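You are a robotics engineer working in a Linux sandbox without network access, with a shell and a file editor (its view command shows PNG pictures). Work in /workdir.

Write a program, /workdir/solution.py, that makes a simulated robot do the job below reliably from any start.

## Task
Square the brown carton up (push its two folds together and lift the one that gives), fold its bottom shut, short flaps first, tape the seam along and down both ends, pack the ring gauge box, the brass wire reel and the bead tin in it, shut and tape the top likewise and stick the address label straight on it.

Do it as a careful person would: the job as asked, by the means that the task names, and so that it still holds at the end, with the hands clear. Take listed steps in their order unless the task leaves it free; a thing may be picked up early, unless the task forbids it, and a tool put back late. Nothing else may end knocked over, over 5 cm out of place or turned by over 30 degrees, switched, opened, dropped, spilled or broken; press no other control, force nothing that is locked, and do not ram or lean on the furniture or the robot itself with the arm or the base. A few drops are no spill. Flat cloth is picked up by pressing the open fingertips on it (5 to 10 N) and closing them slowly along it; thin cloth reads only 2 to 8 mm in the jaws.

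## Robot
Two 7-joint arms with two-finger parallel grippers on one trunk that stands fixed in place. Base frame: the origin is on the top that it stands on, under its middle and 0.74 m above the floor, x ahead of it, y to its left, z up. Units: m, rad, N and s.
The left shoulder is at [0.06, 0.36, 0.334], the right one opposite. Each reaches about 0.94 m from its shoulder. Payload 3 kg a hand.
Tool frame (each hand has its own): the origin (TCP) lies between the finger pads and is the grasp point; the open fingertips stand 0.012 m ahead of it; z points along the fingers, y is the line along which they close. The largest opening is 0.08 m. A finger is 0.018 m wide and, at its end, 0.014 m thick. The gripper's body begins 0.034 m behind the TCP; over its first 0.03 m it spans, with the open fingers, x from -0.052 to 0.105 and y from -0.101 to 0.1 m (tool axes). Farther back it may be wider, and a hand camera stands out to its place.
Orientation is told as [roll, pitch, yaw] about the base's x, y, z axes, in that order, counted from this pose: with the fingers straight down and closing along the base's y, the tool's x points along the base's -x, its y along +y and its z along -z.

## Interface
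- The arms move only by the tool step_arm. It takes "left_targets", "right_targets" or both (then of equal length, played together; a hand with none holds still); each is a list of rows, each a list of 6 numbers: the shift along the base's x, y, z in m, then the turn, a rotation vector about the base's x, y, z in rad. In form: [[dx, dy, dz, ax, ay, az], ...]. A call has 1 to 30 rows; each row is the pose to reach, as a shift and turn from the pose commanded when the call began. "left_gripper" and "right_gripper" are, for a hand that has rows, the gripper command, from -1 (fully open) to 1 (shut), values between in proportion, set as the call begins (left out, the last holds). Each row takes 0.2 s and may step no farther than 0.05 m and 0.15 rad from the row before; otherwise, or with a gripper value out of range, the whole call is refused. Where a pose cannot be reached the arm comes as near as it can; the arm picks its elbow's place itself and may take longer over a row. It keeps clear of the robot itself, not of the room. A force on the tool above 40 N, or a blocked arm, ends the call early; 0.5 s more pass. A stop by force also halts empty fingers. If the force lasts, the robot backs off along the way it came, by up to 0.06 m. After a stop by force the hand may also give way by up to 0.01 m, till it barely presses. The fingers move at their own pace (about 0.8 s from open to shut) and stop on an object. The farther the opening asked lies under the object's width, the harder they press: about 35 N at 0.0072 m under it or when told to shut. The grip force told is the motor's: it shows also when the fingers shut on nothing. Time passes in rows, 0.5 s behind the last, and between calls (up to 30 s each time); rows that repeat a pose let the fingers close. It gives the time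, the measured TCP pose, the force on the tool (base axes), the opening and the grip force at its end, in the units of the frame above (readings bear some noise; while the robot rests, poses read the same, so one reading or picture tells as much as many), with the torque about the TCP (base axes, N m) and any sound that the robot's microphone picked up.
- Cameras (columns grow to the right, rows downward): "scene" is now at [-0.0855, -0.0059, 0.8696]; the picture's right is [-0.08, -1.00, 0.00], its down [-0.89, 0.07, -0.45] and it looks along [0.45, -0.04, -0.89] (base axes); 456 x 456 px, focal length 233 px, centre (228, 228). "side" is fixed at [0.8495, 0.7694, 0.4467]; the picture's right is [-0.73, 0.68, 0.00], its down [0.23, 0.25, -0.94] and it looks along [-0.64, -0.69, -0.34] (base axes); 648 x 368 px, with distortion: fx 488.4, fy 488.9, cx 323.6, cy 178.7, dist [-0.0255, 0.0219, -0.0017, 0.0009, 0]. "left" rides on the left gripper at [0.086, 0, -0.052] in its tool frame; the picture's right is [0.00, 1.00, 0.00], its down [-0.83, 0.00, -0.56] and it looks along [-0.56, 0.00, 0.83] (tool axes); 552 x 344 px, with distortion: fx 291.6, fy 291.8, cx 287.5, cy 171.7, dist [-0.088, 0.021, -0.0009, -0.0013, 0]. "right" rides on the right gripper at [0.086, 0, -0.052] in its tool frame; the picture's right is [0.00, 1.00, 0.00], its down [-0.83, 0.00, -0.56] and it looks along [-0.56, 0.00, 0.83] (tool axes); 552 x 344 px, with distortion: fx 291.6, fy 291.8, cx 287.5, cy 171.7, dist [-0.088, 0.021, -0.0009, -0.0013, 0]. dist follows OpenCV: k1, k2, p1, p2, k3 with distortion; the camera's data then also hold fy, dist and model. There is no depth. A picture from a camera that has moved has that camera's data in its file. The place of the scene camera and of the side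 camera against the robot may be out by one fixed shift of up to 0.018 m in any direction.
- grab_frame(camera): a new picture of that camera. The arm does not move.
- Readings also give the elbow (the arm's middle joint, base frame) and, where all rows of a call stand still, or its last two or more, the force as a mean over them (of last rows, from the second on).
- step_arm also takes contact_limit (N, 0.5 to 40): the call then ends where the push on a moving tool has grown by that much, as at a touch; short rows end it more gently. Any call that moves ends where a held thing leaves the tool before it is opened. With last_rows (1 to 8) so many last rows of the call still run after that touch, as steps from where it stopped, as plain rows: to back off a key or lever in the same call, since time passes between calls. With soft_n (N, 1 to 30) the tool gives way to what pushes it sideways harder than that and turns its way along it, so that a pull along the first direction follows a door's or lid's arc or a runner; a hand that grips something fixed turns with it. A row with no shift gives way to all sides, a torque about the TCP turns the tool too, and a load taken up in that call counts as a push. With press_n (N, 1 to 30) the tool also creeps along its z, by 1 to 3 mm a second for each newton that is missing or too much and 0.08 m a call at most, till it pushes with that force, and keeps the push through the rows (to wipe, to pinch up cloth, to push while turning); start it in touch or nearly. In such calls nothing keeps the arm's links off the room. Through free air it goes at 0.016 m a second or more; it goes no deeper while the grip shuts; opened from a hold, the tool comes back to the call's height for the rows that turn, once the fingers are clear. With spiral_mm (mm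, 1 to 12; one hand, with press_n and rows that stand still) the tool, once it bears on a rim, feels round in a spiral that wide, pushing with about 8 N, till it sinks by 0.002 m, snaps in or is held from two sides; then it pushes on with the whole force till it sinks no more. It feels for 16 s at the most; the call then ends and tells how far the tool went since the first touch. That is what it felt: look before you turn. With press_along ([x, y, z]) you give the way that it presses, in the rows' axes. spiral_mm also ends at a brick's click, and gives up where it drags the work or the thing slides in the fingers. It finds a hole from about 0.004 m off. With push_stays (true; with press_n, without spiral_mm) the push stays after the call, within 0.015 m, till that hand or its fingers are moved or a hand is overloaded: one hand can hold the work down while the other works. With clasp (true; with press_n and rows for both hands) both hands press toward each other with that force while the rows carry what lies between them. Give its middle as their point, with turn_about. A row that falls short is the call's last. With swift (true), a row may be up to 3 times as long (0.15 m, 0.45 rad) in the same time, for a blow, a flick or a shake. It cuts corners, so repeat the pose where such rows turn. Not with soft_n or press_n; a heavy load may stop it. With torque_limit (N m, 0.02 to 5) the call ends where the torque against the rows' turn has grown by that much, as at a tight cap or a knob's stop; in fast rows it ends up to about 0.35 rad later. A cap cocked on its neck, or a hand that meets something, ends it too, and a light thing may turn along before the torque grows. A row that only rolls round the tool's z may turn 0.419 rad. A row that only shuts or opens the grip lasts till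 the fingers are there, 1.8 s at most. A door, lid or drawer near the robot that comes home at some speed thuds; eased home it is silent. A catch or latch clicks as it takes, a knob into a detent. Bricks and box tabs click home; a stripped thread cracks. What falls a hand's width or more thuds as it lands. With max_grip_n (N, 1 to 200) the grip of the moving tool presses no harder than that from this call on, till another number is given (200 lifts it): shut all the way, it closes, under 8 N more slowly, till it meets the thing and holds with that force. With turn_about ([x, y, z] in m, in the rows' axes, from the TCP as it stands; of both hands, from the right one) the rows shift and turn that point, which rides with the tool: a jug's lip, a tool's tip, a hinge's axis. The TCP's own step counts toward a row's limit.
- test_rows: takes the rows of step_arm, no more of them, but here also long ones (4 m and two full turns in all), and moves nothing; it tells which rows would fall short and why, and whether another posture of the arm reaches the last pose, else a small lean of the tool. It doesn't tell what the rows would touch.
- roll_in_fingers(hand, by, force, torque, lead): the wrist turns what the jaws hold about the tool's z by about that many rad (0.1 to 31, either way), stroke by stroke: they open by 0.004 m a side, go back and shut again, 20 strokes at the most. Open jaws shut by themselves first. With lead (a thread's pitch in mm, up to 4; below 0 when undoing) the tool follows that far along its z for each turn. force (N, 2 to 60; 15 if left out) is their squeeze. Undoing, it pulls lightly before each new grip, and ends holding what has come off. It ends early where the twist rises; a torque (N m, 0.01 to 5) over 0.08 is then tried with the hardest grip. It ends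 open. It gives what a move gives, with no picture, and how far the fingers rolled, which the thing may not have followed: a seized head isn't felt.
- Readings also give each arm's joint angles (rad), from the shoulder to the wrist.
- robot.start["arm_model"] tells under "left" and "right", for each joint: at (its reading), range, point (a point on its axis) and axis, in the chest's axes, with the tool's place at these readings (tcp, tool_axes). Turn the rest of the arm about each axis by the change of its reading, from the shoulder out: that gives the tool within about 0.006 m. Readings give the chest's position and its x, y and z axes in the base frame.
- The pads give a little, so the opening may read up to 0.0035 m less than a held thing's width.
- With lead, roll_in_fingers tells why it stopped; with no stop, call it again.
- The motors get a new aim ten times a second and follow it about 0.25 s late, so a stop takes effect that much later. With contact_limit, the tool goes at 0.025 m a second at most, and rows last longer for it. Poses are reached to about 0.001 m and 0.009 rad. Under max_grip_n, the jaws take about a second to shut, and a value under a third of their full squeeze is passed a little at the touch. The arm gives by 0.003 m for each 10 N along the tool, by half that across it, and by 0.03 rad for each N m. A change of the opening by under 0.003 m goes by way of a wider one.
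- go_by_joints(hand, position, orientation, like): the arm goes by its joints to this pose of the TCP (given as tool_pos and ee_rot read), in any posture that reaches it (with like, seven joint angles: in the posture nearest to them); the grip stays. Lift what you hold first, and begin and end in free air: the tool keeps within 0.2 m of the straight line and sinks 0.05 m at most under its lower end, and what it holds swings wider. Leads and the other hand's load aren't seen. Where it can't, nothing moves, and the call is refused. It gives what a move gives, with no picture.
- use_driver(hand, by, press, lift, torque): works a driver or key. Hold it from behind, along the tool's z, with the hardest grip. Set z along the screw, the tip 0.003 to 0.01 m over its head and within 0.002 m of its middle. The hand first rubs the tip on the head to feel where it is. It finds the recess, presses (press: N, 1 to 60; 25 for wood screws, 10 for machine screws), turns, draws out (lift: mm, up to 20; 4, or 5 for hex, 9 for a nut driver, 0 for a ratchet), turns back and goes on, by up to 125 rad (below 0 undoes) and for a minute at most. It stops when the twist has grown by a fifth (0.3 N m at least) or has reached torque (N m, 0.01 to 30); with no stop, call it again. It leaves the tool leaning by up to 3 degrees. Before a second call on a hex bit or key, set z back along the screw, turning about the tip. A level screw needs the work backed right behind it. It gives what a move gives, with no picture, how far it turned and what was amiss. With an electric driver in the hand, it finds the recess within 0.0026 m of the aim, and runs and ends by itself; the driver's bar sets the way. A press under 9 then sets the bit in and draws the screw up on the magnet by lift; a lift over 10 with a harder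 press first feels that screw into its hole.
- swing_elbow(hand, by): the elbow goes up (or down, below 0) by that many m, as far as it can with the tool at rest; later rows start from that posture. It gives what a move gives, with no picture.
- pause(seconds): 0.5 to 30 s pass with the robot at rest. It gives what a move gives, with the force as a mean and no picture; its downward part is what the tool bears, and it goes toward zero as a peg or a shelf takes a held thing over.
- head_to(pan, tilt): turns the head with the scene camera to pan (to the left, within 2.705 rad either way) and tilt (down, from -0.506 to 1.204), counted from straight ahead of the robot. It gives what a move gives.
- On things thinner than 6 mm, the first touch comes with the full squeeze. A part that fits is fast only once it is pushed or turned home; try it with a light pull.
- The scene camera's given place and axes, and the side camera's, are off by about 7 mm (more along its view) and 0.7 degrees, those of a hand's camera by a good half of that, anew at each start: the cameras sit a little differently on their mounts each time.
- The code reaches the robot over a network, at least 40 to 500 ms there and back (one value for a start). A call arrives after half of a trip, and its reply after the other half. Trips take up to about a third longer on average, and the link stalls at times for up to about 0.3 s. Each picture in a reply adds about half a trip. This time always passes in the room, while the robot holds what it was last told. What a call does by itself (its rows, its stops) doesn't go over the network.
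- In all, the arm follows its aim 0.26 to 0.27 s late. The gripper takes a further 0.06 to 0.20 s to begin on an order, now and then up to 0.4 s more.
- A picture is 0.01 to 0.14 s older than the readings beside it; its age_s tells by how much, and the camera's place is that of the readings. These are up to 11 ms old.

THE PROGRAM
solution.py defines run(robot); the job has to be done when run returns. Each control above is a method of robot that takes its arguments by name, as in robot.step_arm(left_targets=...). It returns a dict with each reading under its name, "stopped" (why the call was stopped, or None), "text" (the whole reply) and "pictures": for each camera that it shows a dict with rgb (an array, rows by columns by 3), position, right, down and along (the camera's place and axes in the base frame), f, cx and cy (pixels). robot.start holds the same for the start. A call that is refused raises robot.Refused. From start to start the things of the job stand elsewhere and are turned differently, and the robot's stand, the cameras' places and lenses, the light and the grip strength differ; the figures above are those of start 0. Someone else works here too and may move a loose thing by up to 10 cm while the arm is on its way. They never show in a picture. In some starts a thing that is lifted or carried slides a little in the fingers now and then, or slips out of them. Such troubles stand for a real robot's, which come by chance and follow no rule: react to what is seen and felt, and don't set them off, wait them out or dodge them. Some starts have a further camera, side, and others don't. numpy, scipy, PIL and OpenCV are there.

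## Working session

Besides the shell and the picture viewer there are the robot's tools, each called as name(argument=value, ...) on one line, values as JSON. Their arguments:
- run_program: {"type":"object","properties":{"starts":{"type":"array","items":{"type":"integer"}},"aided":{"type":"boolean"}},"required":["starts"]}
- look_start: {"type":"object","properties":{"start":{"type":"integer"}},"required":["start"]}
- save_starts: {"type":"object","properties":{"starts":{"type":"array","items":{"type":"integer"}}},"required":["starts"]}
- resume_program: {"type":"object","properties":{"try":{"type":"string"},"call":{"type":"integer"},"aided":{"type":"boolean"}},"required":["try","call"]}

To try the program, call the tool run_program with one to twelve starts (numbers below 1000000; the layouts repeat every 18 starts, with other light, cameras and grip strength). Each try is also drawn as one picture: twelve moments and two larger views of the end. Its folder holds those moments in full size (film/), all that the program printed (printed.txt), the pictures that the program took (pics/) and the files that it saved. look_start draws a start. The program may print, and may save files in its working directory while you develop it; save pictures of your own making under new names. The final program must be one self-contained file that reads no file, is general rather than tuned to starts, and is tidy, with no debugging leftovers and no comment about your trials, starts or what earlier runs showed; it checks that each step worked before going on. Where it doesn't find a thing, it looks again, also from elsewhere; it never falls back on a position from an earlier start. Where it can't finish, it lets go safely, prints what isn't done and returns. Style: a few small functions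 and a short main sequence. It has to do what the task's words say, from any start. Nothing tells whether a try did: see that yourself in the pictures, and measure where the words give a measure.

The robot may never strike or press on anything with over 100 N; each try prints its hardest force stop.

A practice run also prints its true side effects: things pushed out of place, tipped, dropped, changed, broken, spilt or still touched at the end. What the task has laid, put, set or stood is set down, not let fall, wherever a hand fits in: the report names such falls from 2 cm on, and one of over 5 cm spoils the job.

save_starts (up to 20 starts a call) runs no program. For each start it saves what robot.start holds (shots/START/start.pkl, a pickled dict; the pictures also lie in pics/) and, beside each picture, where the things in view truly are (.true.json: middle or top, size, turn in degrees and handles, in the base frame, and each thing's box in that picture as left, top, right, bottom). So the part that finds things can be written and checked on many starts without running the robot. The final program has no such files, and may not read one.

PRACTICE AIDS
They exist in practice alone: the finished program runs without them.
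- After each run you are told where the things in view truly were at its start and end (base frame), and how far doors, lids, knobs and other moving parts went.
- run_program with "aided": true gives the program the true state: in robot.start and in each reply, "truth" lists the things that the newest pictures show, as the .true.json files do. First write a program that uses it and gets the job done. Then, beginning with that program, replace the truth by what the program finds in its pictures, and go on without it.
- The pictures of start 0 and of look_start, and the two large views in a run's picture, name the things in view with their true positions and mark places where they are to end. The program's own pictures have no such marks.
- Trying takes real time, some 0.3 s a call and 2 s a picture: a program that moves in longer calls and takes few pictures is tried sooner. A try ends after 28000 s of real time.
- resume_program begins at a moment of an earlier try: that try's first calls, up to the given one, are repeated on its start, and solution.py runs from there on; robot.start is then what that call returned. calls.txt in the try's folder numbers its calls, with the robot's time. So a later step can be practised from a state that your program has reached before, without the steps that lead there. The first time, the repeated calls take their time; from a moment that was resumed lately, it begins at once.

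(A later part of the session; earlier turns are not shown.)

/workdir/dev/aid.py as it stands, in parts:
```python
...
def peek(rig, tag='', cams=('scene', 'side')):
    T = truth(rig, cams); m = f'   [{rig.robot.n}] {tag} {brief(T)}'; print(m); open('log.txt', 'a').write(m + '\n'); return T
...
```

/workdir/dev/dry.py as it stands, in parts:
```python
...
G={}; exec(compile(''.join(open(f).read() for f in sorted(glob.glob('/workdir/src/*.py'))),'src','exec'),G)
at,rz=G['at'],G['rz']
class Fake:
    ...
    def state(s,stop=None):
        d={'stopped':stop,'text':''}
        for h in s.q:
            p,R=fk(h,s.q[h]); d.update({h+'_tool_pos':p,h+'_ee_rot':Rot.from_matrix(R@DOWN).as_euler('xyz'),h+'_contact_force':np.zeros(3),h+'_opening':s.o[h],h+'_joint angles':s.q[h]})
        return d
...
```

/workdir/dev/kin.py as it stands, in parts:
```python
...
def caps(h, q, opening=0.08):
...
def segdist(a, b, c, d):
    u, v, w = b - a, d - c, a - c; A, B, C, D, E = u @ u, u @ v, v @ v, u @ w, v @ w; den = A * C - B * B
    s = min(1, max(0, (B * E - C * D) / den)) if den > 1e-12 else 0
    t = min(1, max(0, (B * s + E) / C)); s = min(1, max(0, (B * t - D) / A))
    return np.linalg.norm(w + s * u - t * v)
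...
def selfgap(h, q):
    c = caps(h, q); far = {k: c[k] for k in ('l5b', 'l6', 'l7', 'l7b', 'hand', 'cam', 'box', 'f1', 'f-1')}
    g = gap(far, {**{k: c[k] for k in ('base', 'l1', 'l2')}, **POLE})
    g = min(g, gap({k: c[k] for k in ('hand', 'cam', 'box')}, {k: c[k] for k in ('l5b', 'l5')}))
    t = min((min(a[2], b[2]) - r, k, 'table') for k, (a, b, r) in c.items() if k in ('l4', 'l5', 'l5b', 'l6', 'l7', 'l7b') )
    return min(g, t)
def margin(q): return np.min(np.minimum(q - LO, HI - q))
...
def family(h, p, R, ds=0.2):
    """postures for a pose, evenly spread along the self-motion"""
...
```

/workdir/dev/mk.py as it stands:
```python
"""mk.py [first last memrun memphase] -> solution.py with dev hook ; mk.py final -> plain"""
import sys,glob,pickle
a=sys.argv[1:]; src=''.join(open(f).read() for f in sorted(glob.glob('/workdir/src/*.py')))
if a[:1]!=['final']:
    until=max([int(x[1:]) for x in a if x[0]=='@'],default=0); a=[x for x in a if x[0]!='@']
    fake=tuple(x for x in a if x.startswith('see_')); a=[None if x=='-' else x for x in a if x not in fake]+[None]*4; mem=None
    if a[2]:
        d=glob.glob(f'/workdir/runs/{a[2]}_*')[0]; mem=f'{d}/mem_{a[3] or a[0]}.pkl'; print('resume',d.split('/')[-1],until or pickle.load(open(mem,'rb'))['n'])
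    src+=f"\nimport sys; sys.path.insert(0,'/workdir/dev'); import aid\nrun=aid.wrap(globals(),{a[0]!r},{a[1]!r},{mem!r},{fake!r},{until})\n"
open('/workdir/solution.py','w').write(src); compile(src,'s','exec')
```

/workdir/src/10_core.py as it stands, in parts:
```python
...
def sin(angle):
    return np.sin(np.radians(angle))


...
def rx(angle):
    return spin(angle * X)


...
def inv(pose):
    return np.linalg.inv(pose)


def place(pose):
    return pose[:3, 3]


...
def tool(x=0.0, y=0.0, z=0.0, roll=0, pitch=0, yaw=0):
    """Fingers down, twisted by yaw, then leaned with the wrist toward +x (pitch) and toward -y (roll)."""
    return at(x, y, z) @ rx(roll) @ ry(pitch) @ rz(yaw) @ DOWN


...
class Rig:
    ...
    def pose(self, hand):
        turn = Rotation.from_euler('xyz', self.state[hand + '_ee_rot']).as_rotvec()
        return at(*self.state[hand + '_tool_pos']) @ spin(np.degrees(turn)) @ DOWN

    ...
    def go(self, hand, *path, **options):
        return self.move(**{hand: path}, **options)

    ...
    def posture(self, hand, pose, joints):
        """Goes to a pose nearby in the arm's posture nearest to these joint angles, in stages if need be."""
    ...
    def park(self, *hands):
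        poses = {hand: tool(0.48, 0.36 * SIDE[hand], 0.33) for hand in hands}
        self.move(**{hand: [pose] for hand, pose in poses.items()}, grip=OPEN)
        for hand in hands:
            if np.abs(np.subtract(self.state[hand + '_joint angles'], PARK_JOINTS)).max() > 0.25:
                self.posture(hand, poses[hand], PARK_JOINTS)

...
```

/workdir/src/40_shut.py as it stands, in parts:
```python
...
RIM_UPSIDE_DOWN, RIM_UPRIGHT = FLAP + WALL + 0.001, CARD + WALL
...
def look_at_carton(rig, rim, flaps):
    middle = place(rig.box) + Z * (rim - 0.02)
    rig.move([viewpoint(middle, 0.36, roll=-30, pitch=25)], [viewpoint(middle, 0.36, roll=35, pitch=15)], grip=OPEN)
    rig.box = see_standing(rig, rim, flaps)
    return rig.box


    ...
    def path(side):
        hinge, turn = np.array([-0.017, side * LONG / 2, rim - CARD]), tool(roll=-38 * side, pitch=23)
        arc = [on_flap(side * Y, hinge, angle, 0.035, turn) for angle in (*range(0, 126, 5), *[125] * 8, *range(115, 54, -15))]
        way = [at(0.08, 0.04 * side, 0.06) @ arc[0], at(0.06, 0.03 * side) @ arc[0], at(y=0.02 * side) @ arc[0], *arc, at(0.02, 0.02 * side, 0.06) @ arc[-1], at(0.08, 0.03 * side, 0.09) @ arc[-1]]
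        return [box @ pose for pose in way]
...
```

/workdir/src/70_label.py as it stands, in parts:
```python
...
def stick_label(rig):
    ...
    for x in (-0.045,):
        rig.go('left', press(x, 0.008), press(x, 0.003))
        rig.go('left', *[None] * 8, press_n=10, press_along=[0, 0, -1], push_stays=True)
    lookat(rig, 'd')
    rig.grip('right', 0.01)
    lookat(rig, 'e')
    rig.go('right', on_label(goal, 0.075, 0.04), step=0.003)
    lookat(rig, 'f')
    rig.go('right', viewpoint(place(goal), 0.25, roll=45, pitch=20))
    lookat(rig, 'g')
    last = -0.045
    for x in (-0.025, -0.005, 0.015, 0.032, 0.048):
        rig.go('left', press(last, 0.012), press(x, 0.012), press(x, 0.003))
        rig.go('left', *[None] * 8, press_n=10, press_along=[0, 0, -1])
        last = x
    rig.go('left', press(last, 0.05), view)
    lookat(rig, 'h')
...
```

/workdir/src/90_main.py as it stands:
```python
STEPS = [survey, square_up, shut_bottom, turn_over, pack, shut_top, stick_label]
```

```bash
cd /workdir; sed -i 's/viewpoint(place(goal), 0.25, roll=45, pitch=20)/viewpoint(place(goal), 0.33, roll=50, pitch=15)/' src/70_label.py; cd dev; python dry.py 0.41,0.31 stick_label -v | cut -c1-130 | head -40; cd ..; python dev/mk.py stick_label stick_label 034 end
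```

```text
== 0.41 stick_label
look_at_carton:343 L m=0.62(j4) gap=0.093 cam-l5b q=[0.0 0.3 0.1 1.9 0.4 2.0 -0.2] | R m=0.60(j4) gap=0.095 hand-l5b q=[0.2 0.3 0.
stick_label:670 L m=0.89(j4) gap=0.093 cam-l5b q=[-0.0 0.2 0.1 2.1 0.4 1.8 -0.4]
take_label:656 R m=0.62(j4) gap=0.085 hand-l5b q=[0.2 0.1 0.3 2.4 0.5 1.7 0.3]
take_label:658 R m=0.53(j4) gap=0.087 hand-l5b q=[0.5 0.4 0.5 2.5 0.1 1.3 -0.9]
take_label:659 R m=0.46(j4) gap=0.057 box-plate q=[0.5 0.3 0.5 2.6 0.1 1.3 -0.9]
take_label:660 R m=0.46(j4) gap=0.057 box-plate q=[0.5 0.3 0.5 2.6 0.1 1.3 -0.9]
take_label:661 R m=0.46(j4) gap=0.058 box-plate q=[0.4 0.2 0.5 2.6 0.2 1.4 -0.9]
take_label:662 R m=0.50(j4) gap=0.092 cam-l5b q=[0.4 -0.0 0.5 2.4 0.1 1.7 -1.0]
stick_label:672 R m=0.47(j4) gap=0.091 cam-l5b q=[0.4 -0.2 0.5 2.6 1.0 1.1 -0.3]
stick_label:672 R m=0.46(j4) gap=0.093 cam-l5b q=[0.4 0.1 0.5 2.5 1.5 0.9 -0.4]
stick_label:674 R m=0.54(j4) gap=0.092 cam-l5b q=[0.4 0.1 0.5 2.5 1.6 0.8 -0.5]
stick_label:676 R m=0.53(j4) gap=0.091 cam-l5b q=[0.4 0.2 0.5 2.5 1.6 0.8 -0.6]
stick_label:681 L m=0.24(j4) gap=0.091 cam-l5b q=[0.2 -0.2 0.3 2.8 0.5 1.0 -1.6]
stick_label:683 L m=0.24(j4) gap=0.092 hand-l5b q=[0.2 -0.1 0.3 2.8 0.5 0.9 -1.6]
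stick_label:684 L m=0.24(j4) gap=0.092 hand-l5b q=[0.2 -0.1 0.3 2.8 0.5 0.9 -1.6]
stick_label:686 R m=0.53(j4) gap=0.091 cam-l5b q=[0.4 0.2 0.5 2.5 1.6 0.8 -0.6]
stick_label:688 R m=0.44(j4) gap=0.091 cam-l5b q=[0.4 0.1 0.5 2.6 1.6 0.9 -0.6]
stick_label:690 R m=0.46(j4) gap=0.092 cam-l5b q=[0.1 0.2 0.3 2.2 0.8 1.6 -0.4]
stick_label:694 L m=0.24(j4) gap=0.092 hand-l5b q=[0.3 -0.1 0.4 2.8 0.5 0.9 -1.5]
stick_label:695 L m=0.26(j4) gap=0.093 hand-l5b q=[0.3 -0.1 0.4 2.8 0.5 0.9 -1.5]
stick_label:694 L m=0.26(j4) gap=0.093 hand-l5b q=[0.3 -0.1 0.4 2.8 0.6 0.9 -1.5]
stick_label:695 L m=0.28(j4) gap=0.094 hand-l5b q=[0.3 -0.1 0.4 2.8 0.6 0.9 -1.5]
stick_label:694 L m=0.28(j4) gap=0.094 hand-l5b q=[0.3 -0.1 0.4 2.7 0.6 0.9 -1.5]
stick_label:695 L m=0.31(j4) gap=0.095 hand-l5b q=[0.3 -0.1 0.4 2.7 0.6 0.9 -1.5]
stick_label:694 L m=0.31(j4) gap=0.096 hand-l5b q=[0.3 -0.0 0.4 2.7 0.6 0.9 -1.4]
stick_label:695 L m=0.33(j4) gap=0.097 hand-l5b q=[0.3 -0.0 0.4 2.7 0.6 0.9 -1.4]
stick_label:694 L m=0.33(j4) gap=0.097 hand-l5b q=[0.3 -0.0 0.5 2.7 0.6 0.9 -1.4]
stick_label:695 L m=0.36(j4) gap=0.098 hand-l5b q=[0.3 -0.0 0.5 2.7 0.6 0.9 -1.4]
stick_label:697 L m=0.36(j4) gap=0.091 cam-l5b q=[-0.0 0.2 0.1 2.1 0.4 1.8 -0.4]
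stick_label:699 L m=0.56(j4) gap=0.093 cam-l5b q=[-0.1 -0.4 0.1 2.5 0.0 1.0 -0.0] | R m=0.56(j4) gap=0.094 cam-l5b q=[-0.1 -0.4 0.
== 0.31 stick_label
look_at_carton:343 L m=0.60(j4) gap=0.095 cam-l5b q=[0.0 0.1 0.1 2.2 0.4 1.9 -0.3] | R m=0.58(j4) gap=0.095 hand-l5b q=[0.3 0.1 0.
stick_label:670 L m=0.62(j4) gap=0.092 cam-l5b q=[0.0 0.0 0.1 2.4 0.4 1.8 -0.5]
take_label:656 R m=0.62(j4) gap=0.085 hand-l5b q=[0.3 0.1 0.2 2.4 0.5 1.7 0.3]
take_label:658 R m=0.13(j4) gap=0.019 cam-base q=[0.5 0.1 0.4 2.9 0.5 1.1 -1.0]
take_label:659 R m=0.10(j4) gap=0.011 cam-base q=[0.5 0.1 0.5 2.9 0.6 1.1 -1.0]
take_label:660 R m=0.10(j4) gap=0.011 cam-base q=[0.5 0.1 0.5 2.9 0.6 1.1 -1.0]
take_label:661 R m=0.09(j4) gap=0.013 cam-base q=[0.5 -0.1 0.4 2.9 0.5 1.3 -1.0]
take_label:662 R m=0.09(j4) gap=0.036 cam-l1 q=[0.4 -0.5 0.3 2.9 0.4 1.7 -1.0]
resume 034_start7 279
```

resume_program(try="034_start7", call=279, aided=true)

```text
start 7: the program ran to its end; ended at 838 s after 31 calls; force stops 4, the hardest at 48 N; side effects: kit label is still touched; ring gauge box was let fall 2 cm into its place; picture: runs/037_start7/film.png
truly, at the start (base frame, m): brown carton middle [0.254, 0.135, 0.002], turned 90.0 degrees; ring gauge box middle [0.279, -0.278, 0.019], turned -148.0 degrees; brown carton inside top [0.299, 0.135, 0.079], turned 90.0 degrees; brass wire reel middle [0.27, -0.184, 0.017], turned -148.0 degrees; bead tin middle [0.197, -0.229, 0.018], turned -148.0 degrees; address label middle [0.08, -0.13, 0.075], turned 90.0 degrees; brown carton front bottom flap middle [0.343, 0.135, 0.002], turned to 0.0 degrees (shut 90.0, open 0.0); brown carton left bottom flap middle [0.339, 0.105, 0.008], turned to 0.0 degrees (shut 90.0, open 0.0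); brown carton back bottom flap middle [0.343, 0.285, 0.011], turned to 0.0 degrees (shut 90.0, open 0.0); brown carton left wall middle [0.254, 0.105, 0.008], turned to 2.0 degrees (shut 90.0, open 0.0)
truly, at the end (base frame, m): brown carton middle [0.13, 0.205, 0.054], turned 64.0 degrees; brass wire reel middle [0.27, -0.227, 0.017], turned -149.0 degrees; bead tin middle [0.202, -0.277, 0.018], turned -148.0 degrees; address label middle [0.164, 0.175, 0.108], turned -27.0 degrees; brown carton left top flap middle [0.168, 0.11, 0.116], turned to 65.4 degrees (shut 90.0, open 0.0); brown carton front top flap middle [0.13, 0.205, 0.142], turned to -1.4 degrees (shut 90.0, open 0.0); brown carton right top flap middle [0.245, 0.264, 0.137], turned to 10.4 degrees (shut 90.0, open 0.0); brown carton left wall middle [0.154, 0.078, 0.053], turned to 87.5 degrees (shut 90.0, open 0.0); brown carton right wall middle [0.247, 0.271, 0.053], turned to 87.5 degrees (shut 90.0, open 0.0); brown carton left bottom flap middle [0.169, 0.114, 0.006], turned to 89.7 degrees (shut 90.0, open 0.0); brown carton front bottom flap middle [0.164, 0.189, 0.002], turned to 89.6 degrees (shut 90.0, open 0.0); brown carton back wall middle [0.271, 0.144, 0.052], turned to 92.5 degrees (shut 90.0, open 0.0); brown carton back top flap middle [0.305, 0.127, 0.111], turned to -77.9 degrees (shut 90.0, open 0.0); brown carton right bottom flap middle [0.231, 0.236, 0.006], turned to 89.7 degrees (shut 90.0, open 0.0); brown carton back bottom flap middle [0.236, 0.161, 0.002], turned to 89.6 degrees (shut 90.0, open 0.0); label feeder middle [0.054, -0.13, 0.038], turned 90.0 degrees
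truly, parts that move: brown carton front bottom flap turns from 90 (shut) to 0 (open) degrees: 0 at the start, 0 to 89.6 on the way, 89.6 at the end; brown carton left bottom flap turns from 90 (shut) to 0 (open) degrees: 0 at the start, 0 to 89.7 on the way, 89.7 at the end; brown carton back bottom flap turns from 90 (shut) to 0 (open) degrees: 0 at the start, 0 to 90 on the way, 89.6 at the end; brown carton left wall turns from 90 (shut) to 0 (open) degrees: 2 at the start, 2 to 87.5 on the way, 87.5 at the end; brown carton right top flap turns from 90 (shut) to 0 (open) degrees: -0 at the start, -25.7 to 29.7 on the way, 10.4 at the end; brown carton back top flap turns from 90 (shut) to 0 (open) degrees: -77.3 at the start, -120.4 to -76.5 on the way, -77.9 at the end; brown carton right wall turns from 90 (shut) to 0 (open) degrees: 87.4 at the start, 87.4 to 87.5 on the way, 87.5 at the end; brown carton front top flap turns from 90 (shut) to 0 (open) degrees: 0.1 at the start, -6.2 to 0.1 on the way, -1.4 at the end
== stick_label at call 279
   [284] standing backb=90 backt=-78 backW=92 frontt=-1 leftb=90 leftt=65 leftW=88 rightb=90 rightt=10 rightW=88 box[0.239,0.182,0.021]/-24/6 ([0.133, 0.21, 0.054], 63.0, 90) ([0.201, 0.176, 0.008], 63.0)
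a 299 (array([-0.0305,  0.0059,  0.164 ]), np.float64(0.0), 51, [0.121, 0.206]) 0.0003 [-0.3 -0.2 -0.5] [0.  0.6 0.5]
b 303 (array([-0.033 , -0.0111,  0.129 ]), np.float64(0.0), 51, [0.086, 0.171]) 0.0003 [-0.2 -0.6  0.1] [ 0.2  0.5 -0.3]
c 307 (array([-0.0325, -0.021 ,  0.108 ]), np.float64(0.0), 51, [0.065, 0.151]) 0.0003 [ 0.4 -0.4 -0.7] [ 0.1 -0.6 -0.5]
FAILED at call 308: Trouble('the left hand fell short') require:26 <- move:183 <- go:187 <- stick_label:681 <- run:84
   [310] final backb=90 backt=-78 backW=92 frontb=90 frontt=-1 leftb=90 leftt=65 leftW=88 rightb=90 rightt=10 rightW=88 label[0.164,0.175,0.108]/-27/51 ([0.13, 0.205, 0.054], 64.0, 90) None
```

```bash
cd /workdir; ls runs/037_start7 | head -30; head -5 runs/037_start7/calls.txt; wc -l runs/037_start7/calls.txt runs/034_start7/calls.txt; diff <(cut -c1-100 runs/037_start7/calls.txt) <(cut -c1-100 runs/034_start7/calls.txt) | head -20
```

```text
calls.txt
film
film.png
log.txt
mem_stick_label.pkl
p281_stick_label_left.pkl
p282_stick_label_right.pkl
p283_stick_label_scene.pkl
p284_stick_label_side.pkl
p287_stick_label_right.pkl
p288_stick_label_scene.pkl
p289_stick_label_left.pkl
p297_stick_label_left.pkl
p298_stick_label_right.pkl
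p299_stick_label_side.pkl
p301_stick_label_left.pkl
p302_stick_label_right.pkl
p303_stick_label_side.pkl
p305_stick_label_left.pkl
p306_stick_label_right.pkl
p307_stick_label_side.pkl
p309_stick_label_scene.pkl
p310_stick_label_side.pkl
pics
printed.txt
solution.py
tape.pkl
1 3.1 s step_arm
2 3.5 s grab_frame
3 4.0 s grab_frame
4 5.6 s step_arm
5 5.9 s grab_frame
  310 runs/037_start7/calls.txt
  281 runs/034_start7/calls.txt
  591 total
159,310c159,281
< 159 452.2 s step_arm
< 160 454.3 s step_arm
< 161 454.7 s grab_frame
< 162 457.9 s step_arm
< 163 460.6 s step_arm
< 164 462.4 s step_arm
< 165 463.6 s step_arm
< 166 466.1 s step_arm
< 167 467.6 s step_arm
< 168 469.0 s step_arm
< 169 470.5 s step_arm
< 170 470.9 s grab_frame
< 171 473.9 s step_arm
< 172 480.8 s step_arm
< 173 482.0 s step_arm
< 174 482.3 s grab_frame
< 175 484.9 s step_arm
< 176 485.2 s grab_frame
< 177 487.0 s step_arm
```

View /workdir/runs/037_start7/film.png

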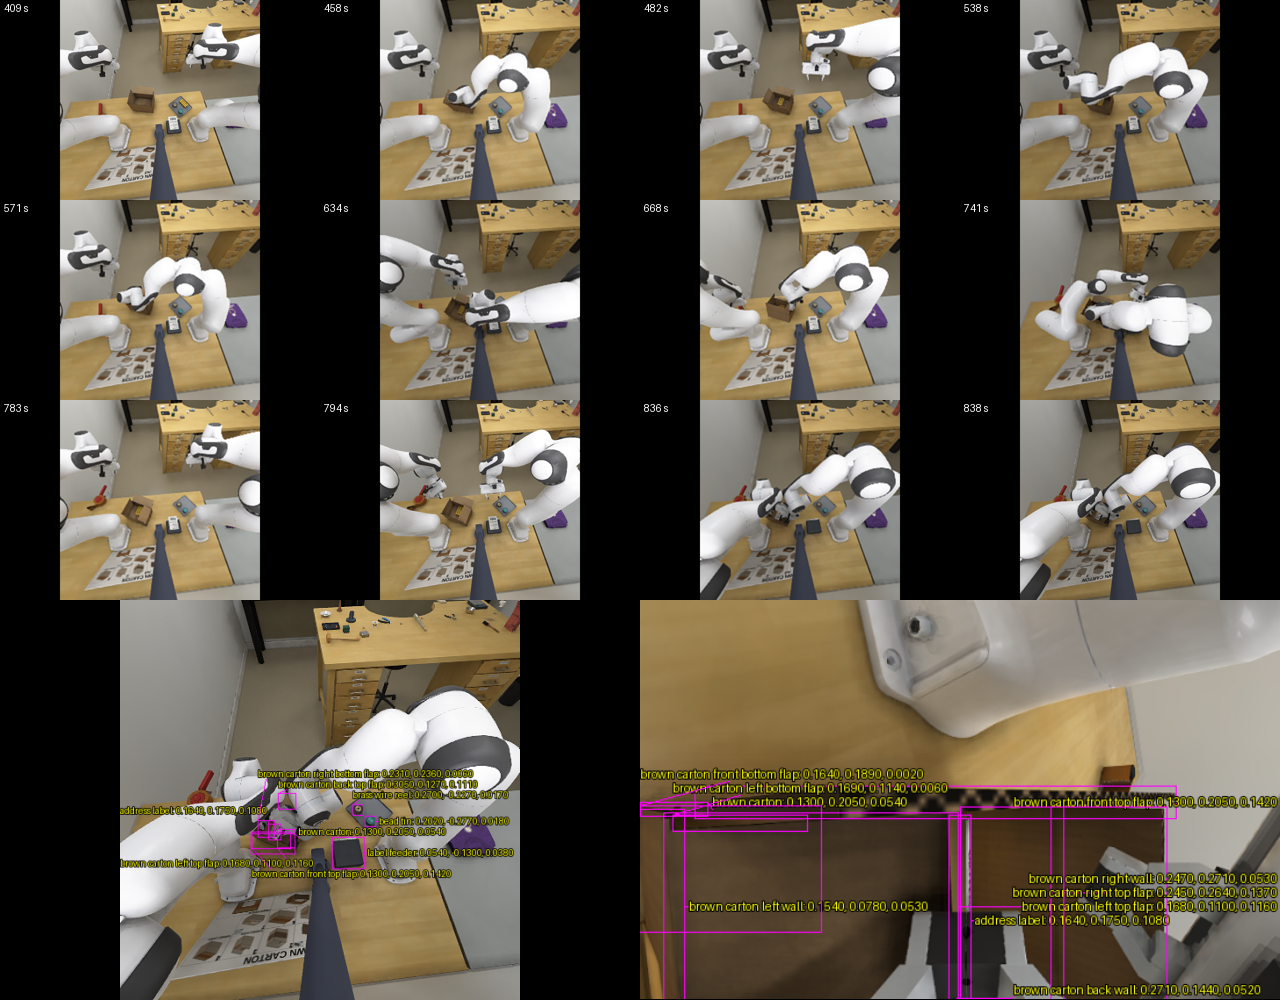

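```bash
cd /workdir
sed -n '/== pack/,/== shut_top/p' runs/034_start7/log.txt | grep -v "pic " | cut -c1-250 | sed -n 8,34p; cat dev/fit.py
```

```text
[152] st1 R p=[0.286 -0.273 0.0627] F=[-0.2 -0.4 -0.2] T=[0.1 0.0 -0.0] o=0.0611 q=[0.2 0.1 0.2 2.9 -0.1 0.7 -0.0]  
[153] st11 R p=[0.269 -0.2846 0.028] F=[-0.5 -0.4 0.1] T=[-0.0 0.0 -0.0] o=0.0611 q=[0.2 0.2 0.2 2.9 -0.2 0.6 0.0]  
[154] st5 R p=[0.2691 -0.2846 0.0281] F=[0.8 -0.2 0.5] T=[0.0 0.0 -0.0] o=0.0448 q=[0.2 0.2 0.2 2.9 -0.2 0.6 0.0]  
[155] st7 R p=[0.2853 -0.2754 0.2331] F=[0.1 -0.5 -1.4] T=[-0.0 0.0 0.0] o=0.0448 q=[0.2 -0.5 0.2 2.8 0.0 1.4 -0.2]  
[156] st27 R p=[0.3506 0.1299 0.1619] F=[-0.6 0.4 -0.1] T=[0.0 -0.0 0.0] o=0.0448 q=[0.7 0.3 0.4 2.2 -0.8 0.7 -1.2]  
[157] st19 R p=[0.3502 0.1295 0.0662] F=[0.2 -0.2 -1.3] T=[-0.0 -0.0 -0.0] o=0.0448 q=[0.8 0.5 0.3 2.1 -1.0 0.6 -1.0]  
[158] st7 R p=[0.3521 0.1422 0.0582] F=[-0.8 0.7 0.3] T=[-0.2 0.1 -0.0] o=0.0448 q=[0.8 0.5 0.2 2.1 -1.4 0.4 -0.6]  
[159] st6 R p=[0.3523 0.142 0.0544] F=[-0.5 1.0 -1.8] T=[0.0 -0.0 -0.0] o=0.0448 q=[0.8 0.6 0.2 2.1 -1.4 0.4 -0.6] stopped in row 4 (right hand): changed by as much as was asked 
[160] st5 R p=[0.3521 0.142 0.0555] F=[-0.8 0.5 1.2] T=[-0.2 0.0 -0.0] o=0.0586 q=[0.9 0.6 0.2 2.1 -1.5 0.4 -0.5]  
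   [161] ring gauge box backb=90 backt=-77 backW=93 frontb=90 frontt=0 leftb=90 leftW=87 rightb=90 rightt=-2 rightW=87 box[0.339,0.146,0.021]/-8/6 ([0.231, 0.142, 0.052], 79.0, 90) ([0.307, 0.128, 0.008], 79.0)
[162] st9 R p=[0.3491 0.1291 0.0621] F=[0.0 -0.1 0.6] T=[0.0 0.0 -0.0] o=0.0586 q=[0.8 0.5 0.3 2.1 -1.0 0.6 -1.0]  
[163] st5 R p=[0.3491 0.1293 0.0622] F=[-0.2 -0.2 0.0] T=[0.0 -0.0 -0.0] o=0.0002 q=[0.8 0.5 0.3 2.1 -1.0 0.6 -1.0]  
[164] st10 R p=[0.3455 0.1094 0.0643] F=[-0.5 0.2 -0.2] T=[0.0 -0.0 0.0] o=0.0002 q=[0.8 0.6 0.4 1.9 -0.8 1.1 -1.3]  
[165] st22 R p=[0.3484 0.1326 0.046] F=[-0.8 0.7 0.5] T=[-0.0 -0.0 0.0] o=0.0002 q=[0.8 0.6 0.3 2.1 -1.1 0.6 -1.0]  the right forearm leant on something up to 32 N hardest press of base trunk or arm so far: 32 N
[166] st1 R p=[0.3491 0.1326 0.0458] F=[0.6 -0.3 -0.4] T=[0.0 0.0 -0.0] o=0.0203 q=[0.8 0.6 0.3 2.1 -1.1 0.6 -1.0]  the right forearm leant on something up to 33 N hardest press of base trunk or arm so far: 33 N
[167] st1 R p=[0.3491 0.1324 0.0459] F=[0.4 0.2 -0.1] T=[-0.0 -0.0 -0.0] o=0.0402 q=[0.8 0.6 0.3 2.1 -1.1 0.6 -1.0]  the right forearm leant on something up to 33 N hardest press of base trunk or arm so far: 33 N
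[168] st1 R p=[0.3498 0.1317 0.0462] F=[0.0 -0.3 0.5] T=[0.0 0.0 0.0] o=0.0599 q=[0.8 0.6 0.3 2.1 -1.1 0.6 -1.0]  the right forearm leant on something up to 33 N hardest press of base trunk or arm so far: 33 N
[169] st1 R p=[0.3506 0.1315 0.0461] F=[0.0 0.7 -0.3] T=[0.0 0.0 -0.0] o=0.0797 q=[0.8 0.6 0.3 2.1 -1.1 0.6 -1.0]  the right forearm leant on something up to 30 N hardest press of base trunk or arm so far: 33 N
   [170] spread backb=90 backt=-77 backW=93 frontb=90 leftb=90 leftt=-5 leftW=87 rightb=90 rightt=-1 rightW=87 box[0.335,0.2,0.022]/26/0 ([0.23, 0.149, 0.052], 81.0, 90) ([0.306, 0.138, 0.008], 81.0)
[171] st10 R p=[0.3504 0.1257 0.2271] F=[0.2 0.4 -0.8] T=[0.0 -0.0 0.0] o=0.0797 q=[0.7 0.2 0.5 2.2 -0.7 0.8 -1.4]  the right forearm leant on something up to 29 N hardest press of base trunk or arm so far: 33 N
[172] st30 R p=[0.3545 -0.1505 0.293] F=[0.9 0.7 0.1] T=[0.0 0.0 0.1] o=0.0797 q=[0.3 -0.1 0.2 2.3 0.3 1.6 0.2]  hardest press of base trunk or arm so far: 33 N
[173] st2 R p=[0.3551 -0.1701 0.2966] F=[-1.1 -0.2 -0.3] T=[0.0 0.0 0.0] o=0.0797 q=[0.2 -0.1 0.2 2.3 0.3 1.7 0.3]  hardest press of base trunk or arm so far: 33 N
[175] st7 R p=[0.2451 -0.2292 0.0916] F=[1.3 -0.4 0.6] T=[-0.0 -0.0 0.0] o=0.0797 q=[0.3 -0.0 0.2 2.8 0.3 1.0 0.2]  hardest press of base trunk or arm so far: 33 N
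[177] st1 R p=[0.2222 -0.2287 0.0598] F=[0.2 -0.4 0.4] T=[-0.0 0.0 0.0] o=0.0629 q=[0.3 0.1 0.2 2.9 0.4 0.8 0.1]  hardest press of base trunk or arm so far: 33 N
[178] st11 R p=[0.1969 -0.2291 0.0269] F=[-0.3 -0.9 -0.6] T=[0.0 0.0 -0.0] o=0.0629 q=[0.3 0.2 0.3 2.9 0.5 0.6 0.1]  hardest press of base trunk or arm so far: 33 N
[179] st5 R p=[0.197 -0.2291 0.0269] F=[0.3 0.6 0.1] T=[0.0 -0.0 0.0] o=0.0453 q=[0.3 0.2 0.3 2.9 0.5 0.6 0.1]  hardest press of base trunk or arm so far: 33 N
[180] st7 R p=[0.2204 -0.2298 0.2305] F=[0.8 -0.3 -0.8] T=[0.0 0.0 0.0] o=0.0456 q=[0.3 -0.5 0.1 2.9 0.3 1.5 0.3]  hardest press of base trunk or arm so far: 33 N
from lib import *
import itertools
def edges(vs):
    vs=np.array(vs,float); return np.array([a+(b-a)*t for a,b in itertools.combinations(vs,2) for t in (0,.25,.5,.75,1)])
def boxp(x,y,b): return edges([(i,j,-k) for i in x for j in y for k in b])
P=[edges([(sx*x,sy*y,-b) for sx in(1,-1) for sy in (1,-1) for x,y,b in ((.018,.095,.034),(.02,.102,.042),(.022,.1,.07),(.025,.088,.095))]),
   boxp((-.052,-.02),(-.02,.02),(.046,.083)),
   edges([(x,s*.014,-b) for s in(1,-1) for x,b in ((.0964,.044),(.0746,.059),(.111,.066),(.0896,.081))]),
   boxp((.02,.09),(-.025,.025),(.095,.15)),
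   np.array([(.045*np.cos(a),.045*np.sin(a),-b) for a in np.arange(0,6.28,.3) for b in np.arange(.1,.25,.015)])]
P=np.unique(np.round(np.vstack(P),4),axis=0)
def clear(p,R,fl,pts=P):
    """min clearance; fl = outward splay of (+x,-x,+y,-y) flaps"""
    W=p+pts@R.T; best=W[:,2].min()-0.008
    for (ax,s,h,rim),a in zip(((0,1,.075,.105),(0,-1,.075,.105),(1,1,.105,.101),(1,-1,.105,.101)),np.radians(fl)):
        u=s*W[:,ax]-h; v=W[:,2]-rim; t=u*np.sin(a)+v*np.cos(a); n=v*np.sin(a)-u*np.cos(a)
        d=np.where((v<0)&(t<0)|((v<0)&(u<0)),-u,np.where(t<0,np.hypot(u,v),np.where(t<0.075,n,np.hypot(t-.075,np.minimum(n,0)*0+n))))
        best=min(best,d.min())
    return best
def ori(pitch,roll,yaw=0): return rot(Z,yaw)@rot(X,roll)@rot(Y,-pitch)@frame(-Z,x=X)
if __name__=='__main__':
  for fl in ((75,8,0,0),(60,8,0,0),(60,25,0,0),(45,25,0,0)):
    print(fl)
    for x,y in ((0,0),(.045,0),(0.0,.02),(0.0,.03),(.02,.03),(.045,.02),(.045,.03),(.02,.04)):
        res=[]
        for pi in range(0,36,5):
          for ro in range(0,41,5):
            for ya in (-15,0,15):
                R=ori(pi,ro,ya); lo,hi=0.03,0.1
                if clear(V(x,y,hi),R,fl)<0.003 and clear(V(x,y,0.07),R,fl)<0.003: continue
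                zs=[z for z in np.arange(0.035,0.085,0.004) if clear(V(x,y,z),R,fl)>=0.003]
                if zs: res.append((round(zs[0],3),ro,pi,ya))
        print('  ',x,y,sorted(res)[:3])
```

```bash
cd /workdir; cat > /tmp/pk1.py <<'E'
import sys; sys.path.insert(0,'/workdir/dev')
from dry import *
def flapgap(q,box):
    c=caps('right',q); P=lambda *p:(box@np.r_[p,1])[:3]
    E={'back':(P(-.077,-.105,.18),P(-.077,.105,.18),.002),'right':(P(-.075,-.107,.176),P(.075,-.107,.176),.002)}
    return sorted((round(segdist(a,b,*E[e][:2])-r,3),k,e) for k,(a,b,r) in c.items() if k in('l5','l5b','l6','l7') for e in E)[:3]
box=at(.307,.138)@rz(-10)
for e in (.41,.31):
  box=at(min(.31,e-.077),.135)@rz(-12)
  P=G['inside'](box,0,0.004)
  for q in family('right',P[:3,3],P[:3,:3],ds=0.35):
    if abs(q[0])<1.9 and abs(q[2])<1.9: print(e,np.round(q,1),round(margin(q),2),flapgap(q,box),'%.3f %s %s'%selfgap('right',q))
E
python /tmp/pk1.py | sed 's/np.float64//g'
```

```text
0.41 [ 1.8  0.7 -0.7  2.2  0.1  0.3 -1.7] 0.84 [((-0.005), 'l6', 'back'), ((0.001), 'l6', 'right'), ((0.007), 'l7', 'back')] 0.086 hand l5b
0.41 [ 1.7  0.6 -0.6  2.2 -0.2  0.3 -1.5] 0.84 [((0.006), 'l6', 'back'), ((0.006), 'l6', 'right'), ((0.007), 'l7', 'back')] 0.093 hand l5b
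0.41 [ 1.5  0.6 -0.5  2.2 -0.4  0.4 -1.4] 0.86 [((0.007), 'l7', 'back'), ((0.011), 'l6', 'right'), ((0.018), 'l6', 'back')] 0.097 cam l5b
0.41 [ 1.4  0.6 -0.3  2.2 -0.6  0.4 -1.2] 0.87 [((0.008), 'l7', 'back'), ((0.016), 'l6', 'right'), ((0.029), 'l6', 'back')] 0.095 cam l5b
0.41 [ 1.2  0.5 -0.1  2.1 -0.8  0.5 -1.1] 0.89 [((0.008), 'l7', 'back'), ((0.021), 'l6', 'right'), ((0.038), 'l6', 'back')] 0.094 cam l5b
0.41 [ 1.   0.6  0.1  2.1 -1.   0.5 -1. ] 0.91 [((0.008), 'l7', 'back'), ((0.025), 'l6', 'right'), ((0.045), 'l6', 'back')] 0.093 cam l5b
0.41 [ 0.8  0.6  0.3  2.1 -1.1  0.6 -1. ] 0.93 [((0.008), 'l7', 'back'), ((0.028), 'l6', 'right'), ((0.05), 'l6', 'back')] 0.092 cam l5b
0.41 [ 0.6  0.6  0.5  2.1 -1.2  0.7 -0.9] 0.94 [((0.008), 'l7', 'back'), ((0.03), 'l6', 'right'), ((0.054), 'l6', 'back')] 0.091 cam l5b
0.41 [ 0.4  0.7  0.7  2.1 -1.3  0.9 -0.9] 0.95 [((0.008), 'l7', 'back'), ((0.032), 'l6', 'right'), ((0.057), 'l6', 'back')] 0.091 cam l5b
0.41 [ 0.2  0.9  0.9  2.1 -1.5  1.  -0.8] 0.87 [((0.008), 'l7', 'back'), ((0.033), 'l6', 'right'), ((0.059), 'l6', 'back')] 0.091 cam l5b
0.41 [ 0.1  1.   1.1  2.1 -1.6  1.2 -0.8] 0.7 [((0.008), 'l7', 'back'), ((0.033), 'l6', 'right'), ((0.059), 'l6', 'back')] 0.091 cam l5b
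0.41 [-0.   1.2  1.2  2.1 -1.7  1.4 -0.9] 0.5 [((0.008), 'l7', 'back'), ((0.032), 'l6', 'right'), ((0.058), 'l6', 'back')] 0.091 cam l5b
0.41 [-0.1  1.4  1.3  2.1 -1.9  1.6 -0.9] 0.28 [((0.008), 'l7', 'back'), ((0.03), 'l6', 'right'), ((0.055), 'l6', 'back')] 0.091 cam l5b
0.41 [-0.1  1.7  1.4  2.1 -2.   1.7 -1. ] 0.06 [((0.008), 'l7', 'back'), ((0.028), 'l6', 'right'), ((0.05), 'l6', 'back')] 0.092 cam l5b
0.41 [-0.7 -1.5  1.9  2.1  1.4  0.9 -2.5] 0.23 [((-0.017), 'l6', 'back'), ((-0.008), 'l6', 'right'), ((0.007), 'l7', 'back')] 0.016 l5b pole
0.41 [-0.7 -1.7  1.8  2.1  1.6  1.1 -2.5] 0.02 [((-0.017), 'l6', 'back'), ((-0.008), 'l6', 'right'), ((0.007), 'l7', 'back')] 0.009 l5b pole
0.31 [ 1.9  0.6 -0.6  2.3 -0.2  0.3 -1.4] 0.75 [((0.007), 'l7', 'back'), ((0.011), 'l6', 'right'), ((0.019), 'l6', 'back')] 0.097 cam l5b
0.31 [ 1.7  0.5 -0.5  2.3 -0.5  0.4 -1.2] 0.77 [((0.007), 'l7', 'back'), ((0.017), 'l6', 'right'), ((0.031), 'l6', 'back')] 0.095 cam l5b
0.31 [ 1.5  0.5 -0.3  2.3 -0.7  0.4 -1.1] 0.78 [((0.008), 'l7', 'back'), ((0.022), 'l6', 'right'), ((0.041), 'l6', 'back')] 0.093 cam l5b
0.31 [ 1.3  0.5 -0.1  2.2 -0.8  0.5 -1. ] 0.8 [((0.008), 'l7', 'back'), ((0.027), 'l6', 'right'), ((0.049), 'l6', 'back')] 0.092 cam l5b
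0.31 [ 1.1  0.5  0.1  2.2 -1.   0.6 -0.9] 0.82 [((0.008), 'l7', 'back'), ((0.03), 'l6', 'right'), ((0.054), 'l6', 'back')] 0.091 cam l5b
0.31 [ 0.9  0.5  0.3  2.2 -1.1  0.6 -0.8] 0.84 [((0.008), 'l7', 'back'), ((0.034), 'l6', 'right'), ((0.059), 'l6', 'back')] 0.091 cam l5b
0.31 [ 0.7  0.6  0.6  2.2 -1.2  0.7 -0.8] 0.85 [((0.008), 'l7', 'back'), ((0.036), 'l6', 'right'), ((0.059), 'l7', 'right')] 0.091 cam l5b
0.31 [ 0.5  0.7  0.8  2.2 -1.3  0.9 -0.7] 0.86 [((0.008), 'l7', 'back'), ((0.038), 'l6', 'right'), ((0.059), 'l7', 'right')] 0.091 cam l5b
0.31 [ 0.3  0.8  1.   2.2 -1.4  1.  -0.7] 0.87 [((0.008), 'l7', 'back'), ((0.04), 'l6', 'right'), ((0.059), 'l7', 'right')] 0.091 cam l5b
0.31 [ 0.2  1.   1.1  2.2 -1.6  1.2 -0.7] 0.74 [((0.008), 'l7', 'back'), ((0.04), 'l6', 'right'), ((0.059), 'l7', 'right')] 0.091 cam l5b
0.31 [ 0.1  1.2  1.2  2.2 -1.7  1.4 -0.7] 0.54 [((0.008), 'l7', 'back'), ((0.04), 'l6', 'right'), ((0.059), 'l7', 'right')] 0.091 cam l5b
0.31 [-0.   1.4  1.3  2.2 -1.8  1.6 -0.7] 0.32 [((0.008), 'l7', 'back'), ((0.038), 'l6', 'right'), ((0.059), 'l7', 'right')] 0.091 cam l5b
0.31 [-0.   1.6  1.4  2.2 -2.   1.8 -0.8] 0.09 [((0.008), 'l7', 'back'), ((0.035), 'l6', 'right'), ((0.059), 'l7', 'right')] 0.091 cam l5b
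0.31 [-0.5 -1.7  1.8  2.2  1.5  1.1 -2.4] 0.08 [((-0.017), 'l6', 'back'), ((-0.005), 'l6', 'right'), ((0.007), 'l7', 'back')] -0.008 l5b pole
```

```bash
cd /workdir; cat > src/80_exp.py <<'E'
def probe(rig):
    box = look_at_carton(rig, RIM_UPRIGHT, (75, 0))
    rig.park('left')
    def ins(roll, pitch, z, x=0.04):
        return box @ at(x, 0.05 * sin(roll), z + 0.0003 * abs(roll)) @ rx(roll) @ rz(180) @ tool(pitch=pitch)
    rig.go('right', ins(0, 23, 0.24), grip=0.045)
    for like in (None, [0.2, 0.9, 0.9, 2.1, -1.5, 1.0, -0.8]):
        if like: rig.posture('right', ins(0, 23, 0.24), np.array([0.1, 0.7, 1.1, 2.1, -1.2, 1.0, -1.2]))
        rig.go('right', ins(0, 23, 0.16))
        for pitch, roll, x in ((23, 0, .04), (19, 0, .04), (19, 14, .04), (16, 0, .036)):
            rig.go('right', ins(0, pitch, 0.07, x), ins(roll, pitch, 0.062, x), step=0.01, swing=3)
            for z in np.arange(0.058, 0.033, -0.003):
                ok = rig.go('right', ins(roll, pitch, z, x), step=0.002, contact_limit=3)
                if 'leant' in rig.state['text'] or not ok: break
            print(like and 1, pitch, roll, round(z, 3), ok, 'leant' in rig.state['text'], np.round(rig.state['right_joint angles'], 1), place(inv(box) @ rig.pose('right')))
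            if pitch == 23: peek(rig, 'probe', ('scene', 'side'))
            rig.go('right', ins(roll, pitch, 0.064, x), ins(0, pitch, 0.07, x), step=0.01, swing=3)
        rig.go('right', ins(0, 23, 0.16), ins(0, 23, 0.24), step=0.02)


E
echo 'STEPS = [survey, square_up, shut_bottom, turn_over, pack, shut_top, stick_label, probe]' > src/90_main.py; python dev/mk.py probe probe 033 end
```

```text
resume 033_start7 138
```

resume_program(try="033_start7", call=138, aided=true)

```text
start 7: the program ran to its end; ended at 469 s after 38 calls; force stops 0; side effects: none; picture: runs/038_start7/film.png
truly, at the start (base frame, m): brown carton middle [0.254, 0.135, 0.002], turned 90.0 degrees; ring gauge box middle [0.279, -0.278, 0.019], turned -148.0 degrees; brown carton inside top [0.299, 0.135, 0.079], turned 90.0 degrees; brass wire reel middle [0.27, -0.184, 0.017], turned -148.0 degrees; bead tin middle [0.197, -0.229, 0.018], turned -148.0 degrees; address label middle [0.08, -0.13, 0.075], turned 90.0 degrees; brown carton front bottom flap middle [0.343, 0.135, 0.002], turned to 0.0 degrees (shut 90.0, open 0.0); brown carton left bottom flap middle [0.339, 0.105, 0.008], turned to 0.0 degrees (shut 90.0, open 0.0); brown carton back bottom flap middle [0.343, 0.285, 0.011], turned to 0.0 degrees (shut 90.0, open 0.0); brown carton left wall middle [0.254, 0.105, 0.008], turned to 2.0 degrees (shut 90.0, open 0.0)
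truly, at the end (base frame, m): brown carton middle [0.239, 0.153, 0.052], turned 77.0 degrees; ring gauge box middle [0.279, -0.278, 0.019], turned -148.0 degrees; brown carton inside top [0.314, 0.135, 0.008], turned 77.0 degrees; brass wire reel middle [0.27, -0.184, 0.017], turned -148.0 degrees; bead tin middle [0.197, -0.229, 0.018], turned -148.0 degrees; address label middle [0.08, -0.13, 0.075], turned 90.0 degrees; brown carton back wall middle [0.39, 0.124, 0.052], turned to 92.6 degrees (shut 90.0, open 0.0); brown carton back bottom flap middle [0.353, 0.133, 0.002], turned to 90.0 degrees (shut 90.0, open 0.0); brown carton back top flap middle [0.426, 0.116, 0.112], turned to -76.9 degrees (shut 90.0, open 0.0); brown carton right bottom flap middle [0.332, 0.205, 0.006], turned to 89.7 degrees (shut 90.0, open 0.0); brown carton front bottom flap middle [0.276, 0.144, 0.002], turned to 90.0 degrees (shut 90.0, open 0.0); brown carton left bottom flap middle [0.297, 0.072, 0.006], turned to 89.7 degrees (shut 90.0, open 0.0); brown carton right wall middle [0.339, 0.243, 0.052], turned to 87.4 degrees (shut 90.0, open 0.0); brown carton left wall middle [0.29, 0.035, 0.052], turned to 87.4 degrees (shut 90.0, open 0.0); brown carton front top flap middle [0.238, 0.153, 0.141], turned to -1.5 degrees (shut 90.0, open 0.0); brown carton right top flap middle [0.34, 0.249, 0.137], turned to -9.8 degrees (shut 90.0, open 0.0)
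truly, parts that move: brown carton front bottom flap turns from 90 (shut) to 0 (open) degrees: 0 at the start, 0 to 90 on the way, 90 at the end; brown carton left bottom flap turns from 90 (shut) to 0 (open) degrees: 0 at the start, 0 to 89.7 on the way, 89.7 at the end; brown carton back bottom flap turns from 90 (shut) to 0 (open) degrees: 0 at the start, 0 to 90 on the way, 90 at the end; brown carton left wall turns from 90 (shut) to 0 (open) degrees: 2 at the start, 2 to 87.4 on the way, 87.4 at the end; brown carton right top flap turns from 90 (shut) to 0 (open) degrees: -0 at the start, -26.1 to -0 on the way, -9.8 at the end; brown carton back top flap turns from 90 (shut) to 0 (open) degrees: -77.3 at the start, -77.3 to -76.9 on the way, -76.9 at the end; brown carton right wall turns from 90 (shut) to 0 (open) degrees: 87.4 at the start, 87.4 to 87.4 on the way, 87.4 at the end; brown carton front top flap turns from 90 (shut) to 0 (open) degrees: 0.1 at the start, -1.7 to 0.1 on the way, -1.5 at the end
== probe at call 138
   [143] standing backb=90 backt=-77 backW=93 frontt=0 leftb=90 leftt=0 leftW=87 rightb=90 rightt=-0 rightW=87 ([0.234, 0.15, 0.052], 78.0, 90) ([0.31, 0.134, 0.008], 78.0)
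None 23 0 0.043 True True [ 0.7  0.6  0.3  2.1 -1.1  0.6 -0.9] [0.0396 0.0009 0.0436]
   [156] probe backb=90 backt=-77 backW=93 frontb=90 leftb=90 leftt=0 leftW=87 rightb=90 rightt=-0 rightW=87 ([0.234, 0.15, 0.052], 78.0, 90) ([0.31, 0.134, 0.008], 78.0)
None 19 0 0.04 True True [ 0.7  0.6  0.4  2.1 -1.   0.6 -1. ] [0.0396 0.0022 0.0418]
None 19 14 0.049 False False [ 0.7  0.6  0.3  2.1 -1.3  0.4 -0.7] [0.0398 0.0116 0.0555]
FAILED at call 174: Trouble('a move was stopped in row 2 (right hand): the arm was blocked (forearm on something outside); the commanded pose is now the measured one') require:26 <- move:179 <- go:187 <- probe:720 <- run:84
   [176] final backb=90 backt=-77 backW=93 frontb=90 frontt=-2 leftb=90 leftW=87 rightb=90 rightt=-10 rightW=87 ([0.239, 0.153, 0.052], 77.0, 90) ([0.314, 0.135, 0.008], 77.0)
```

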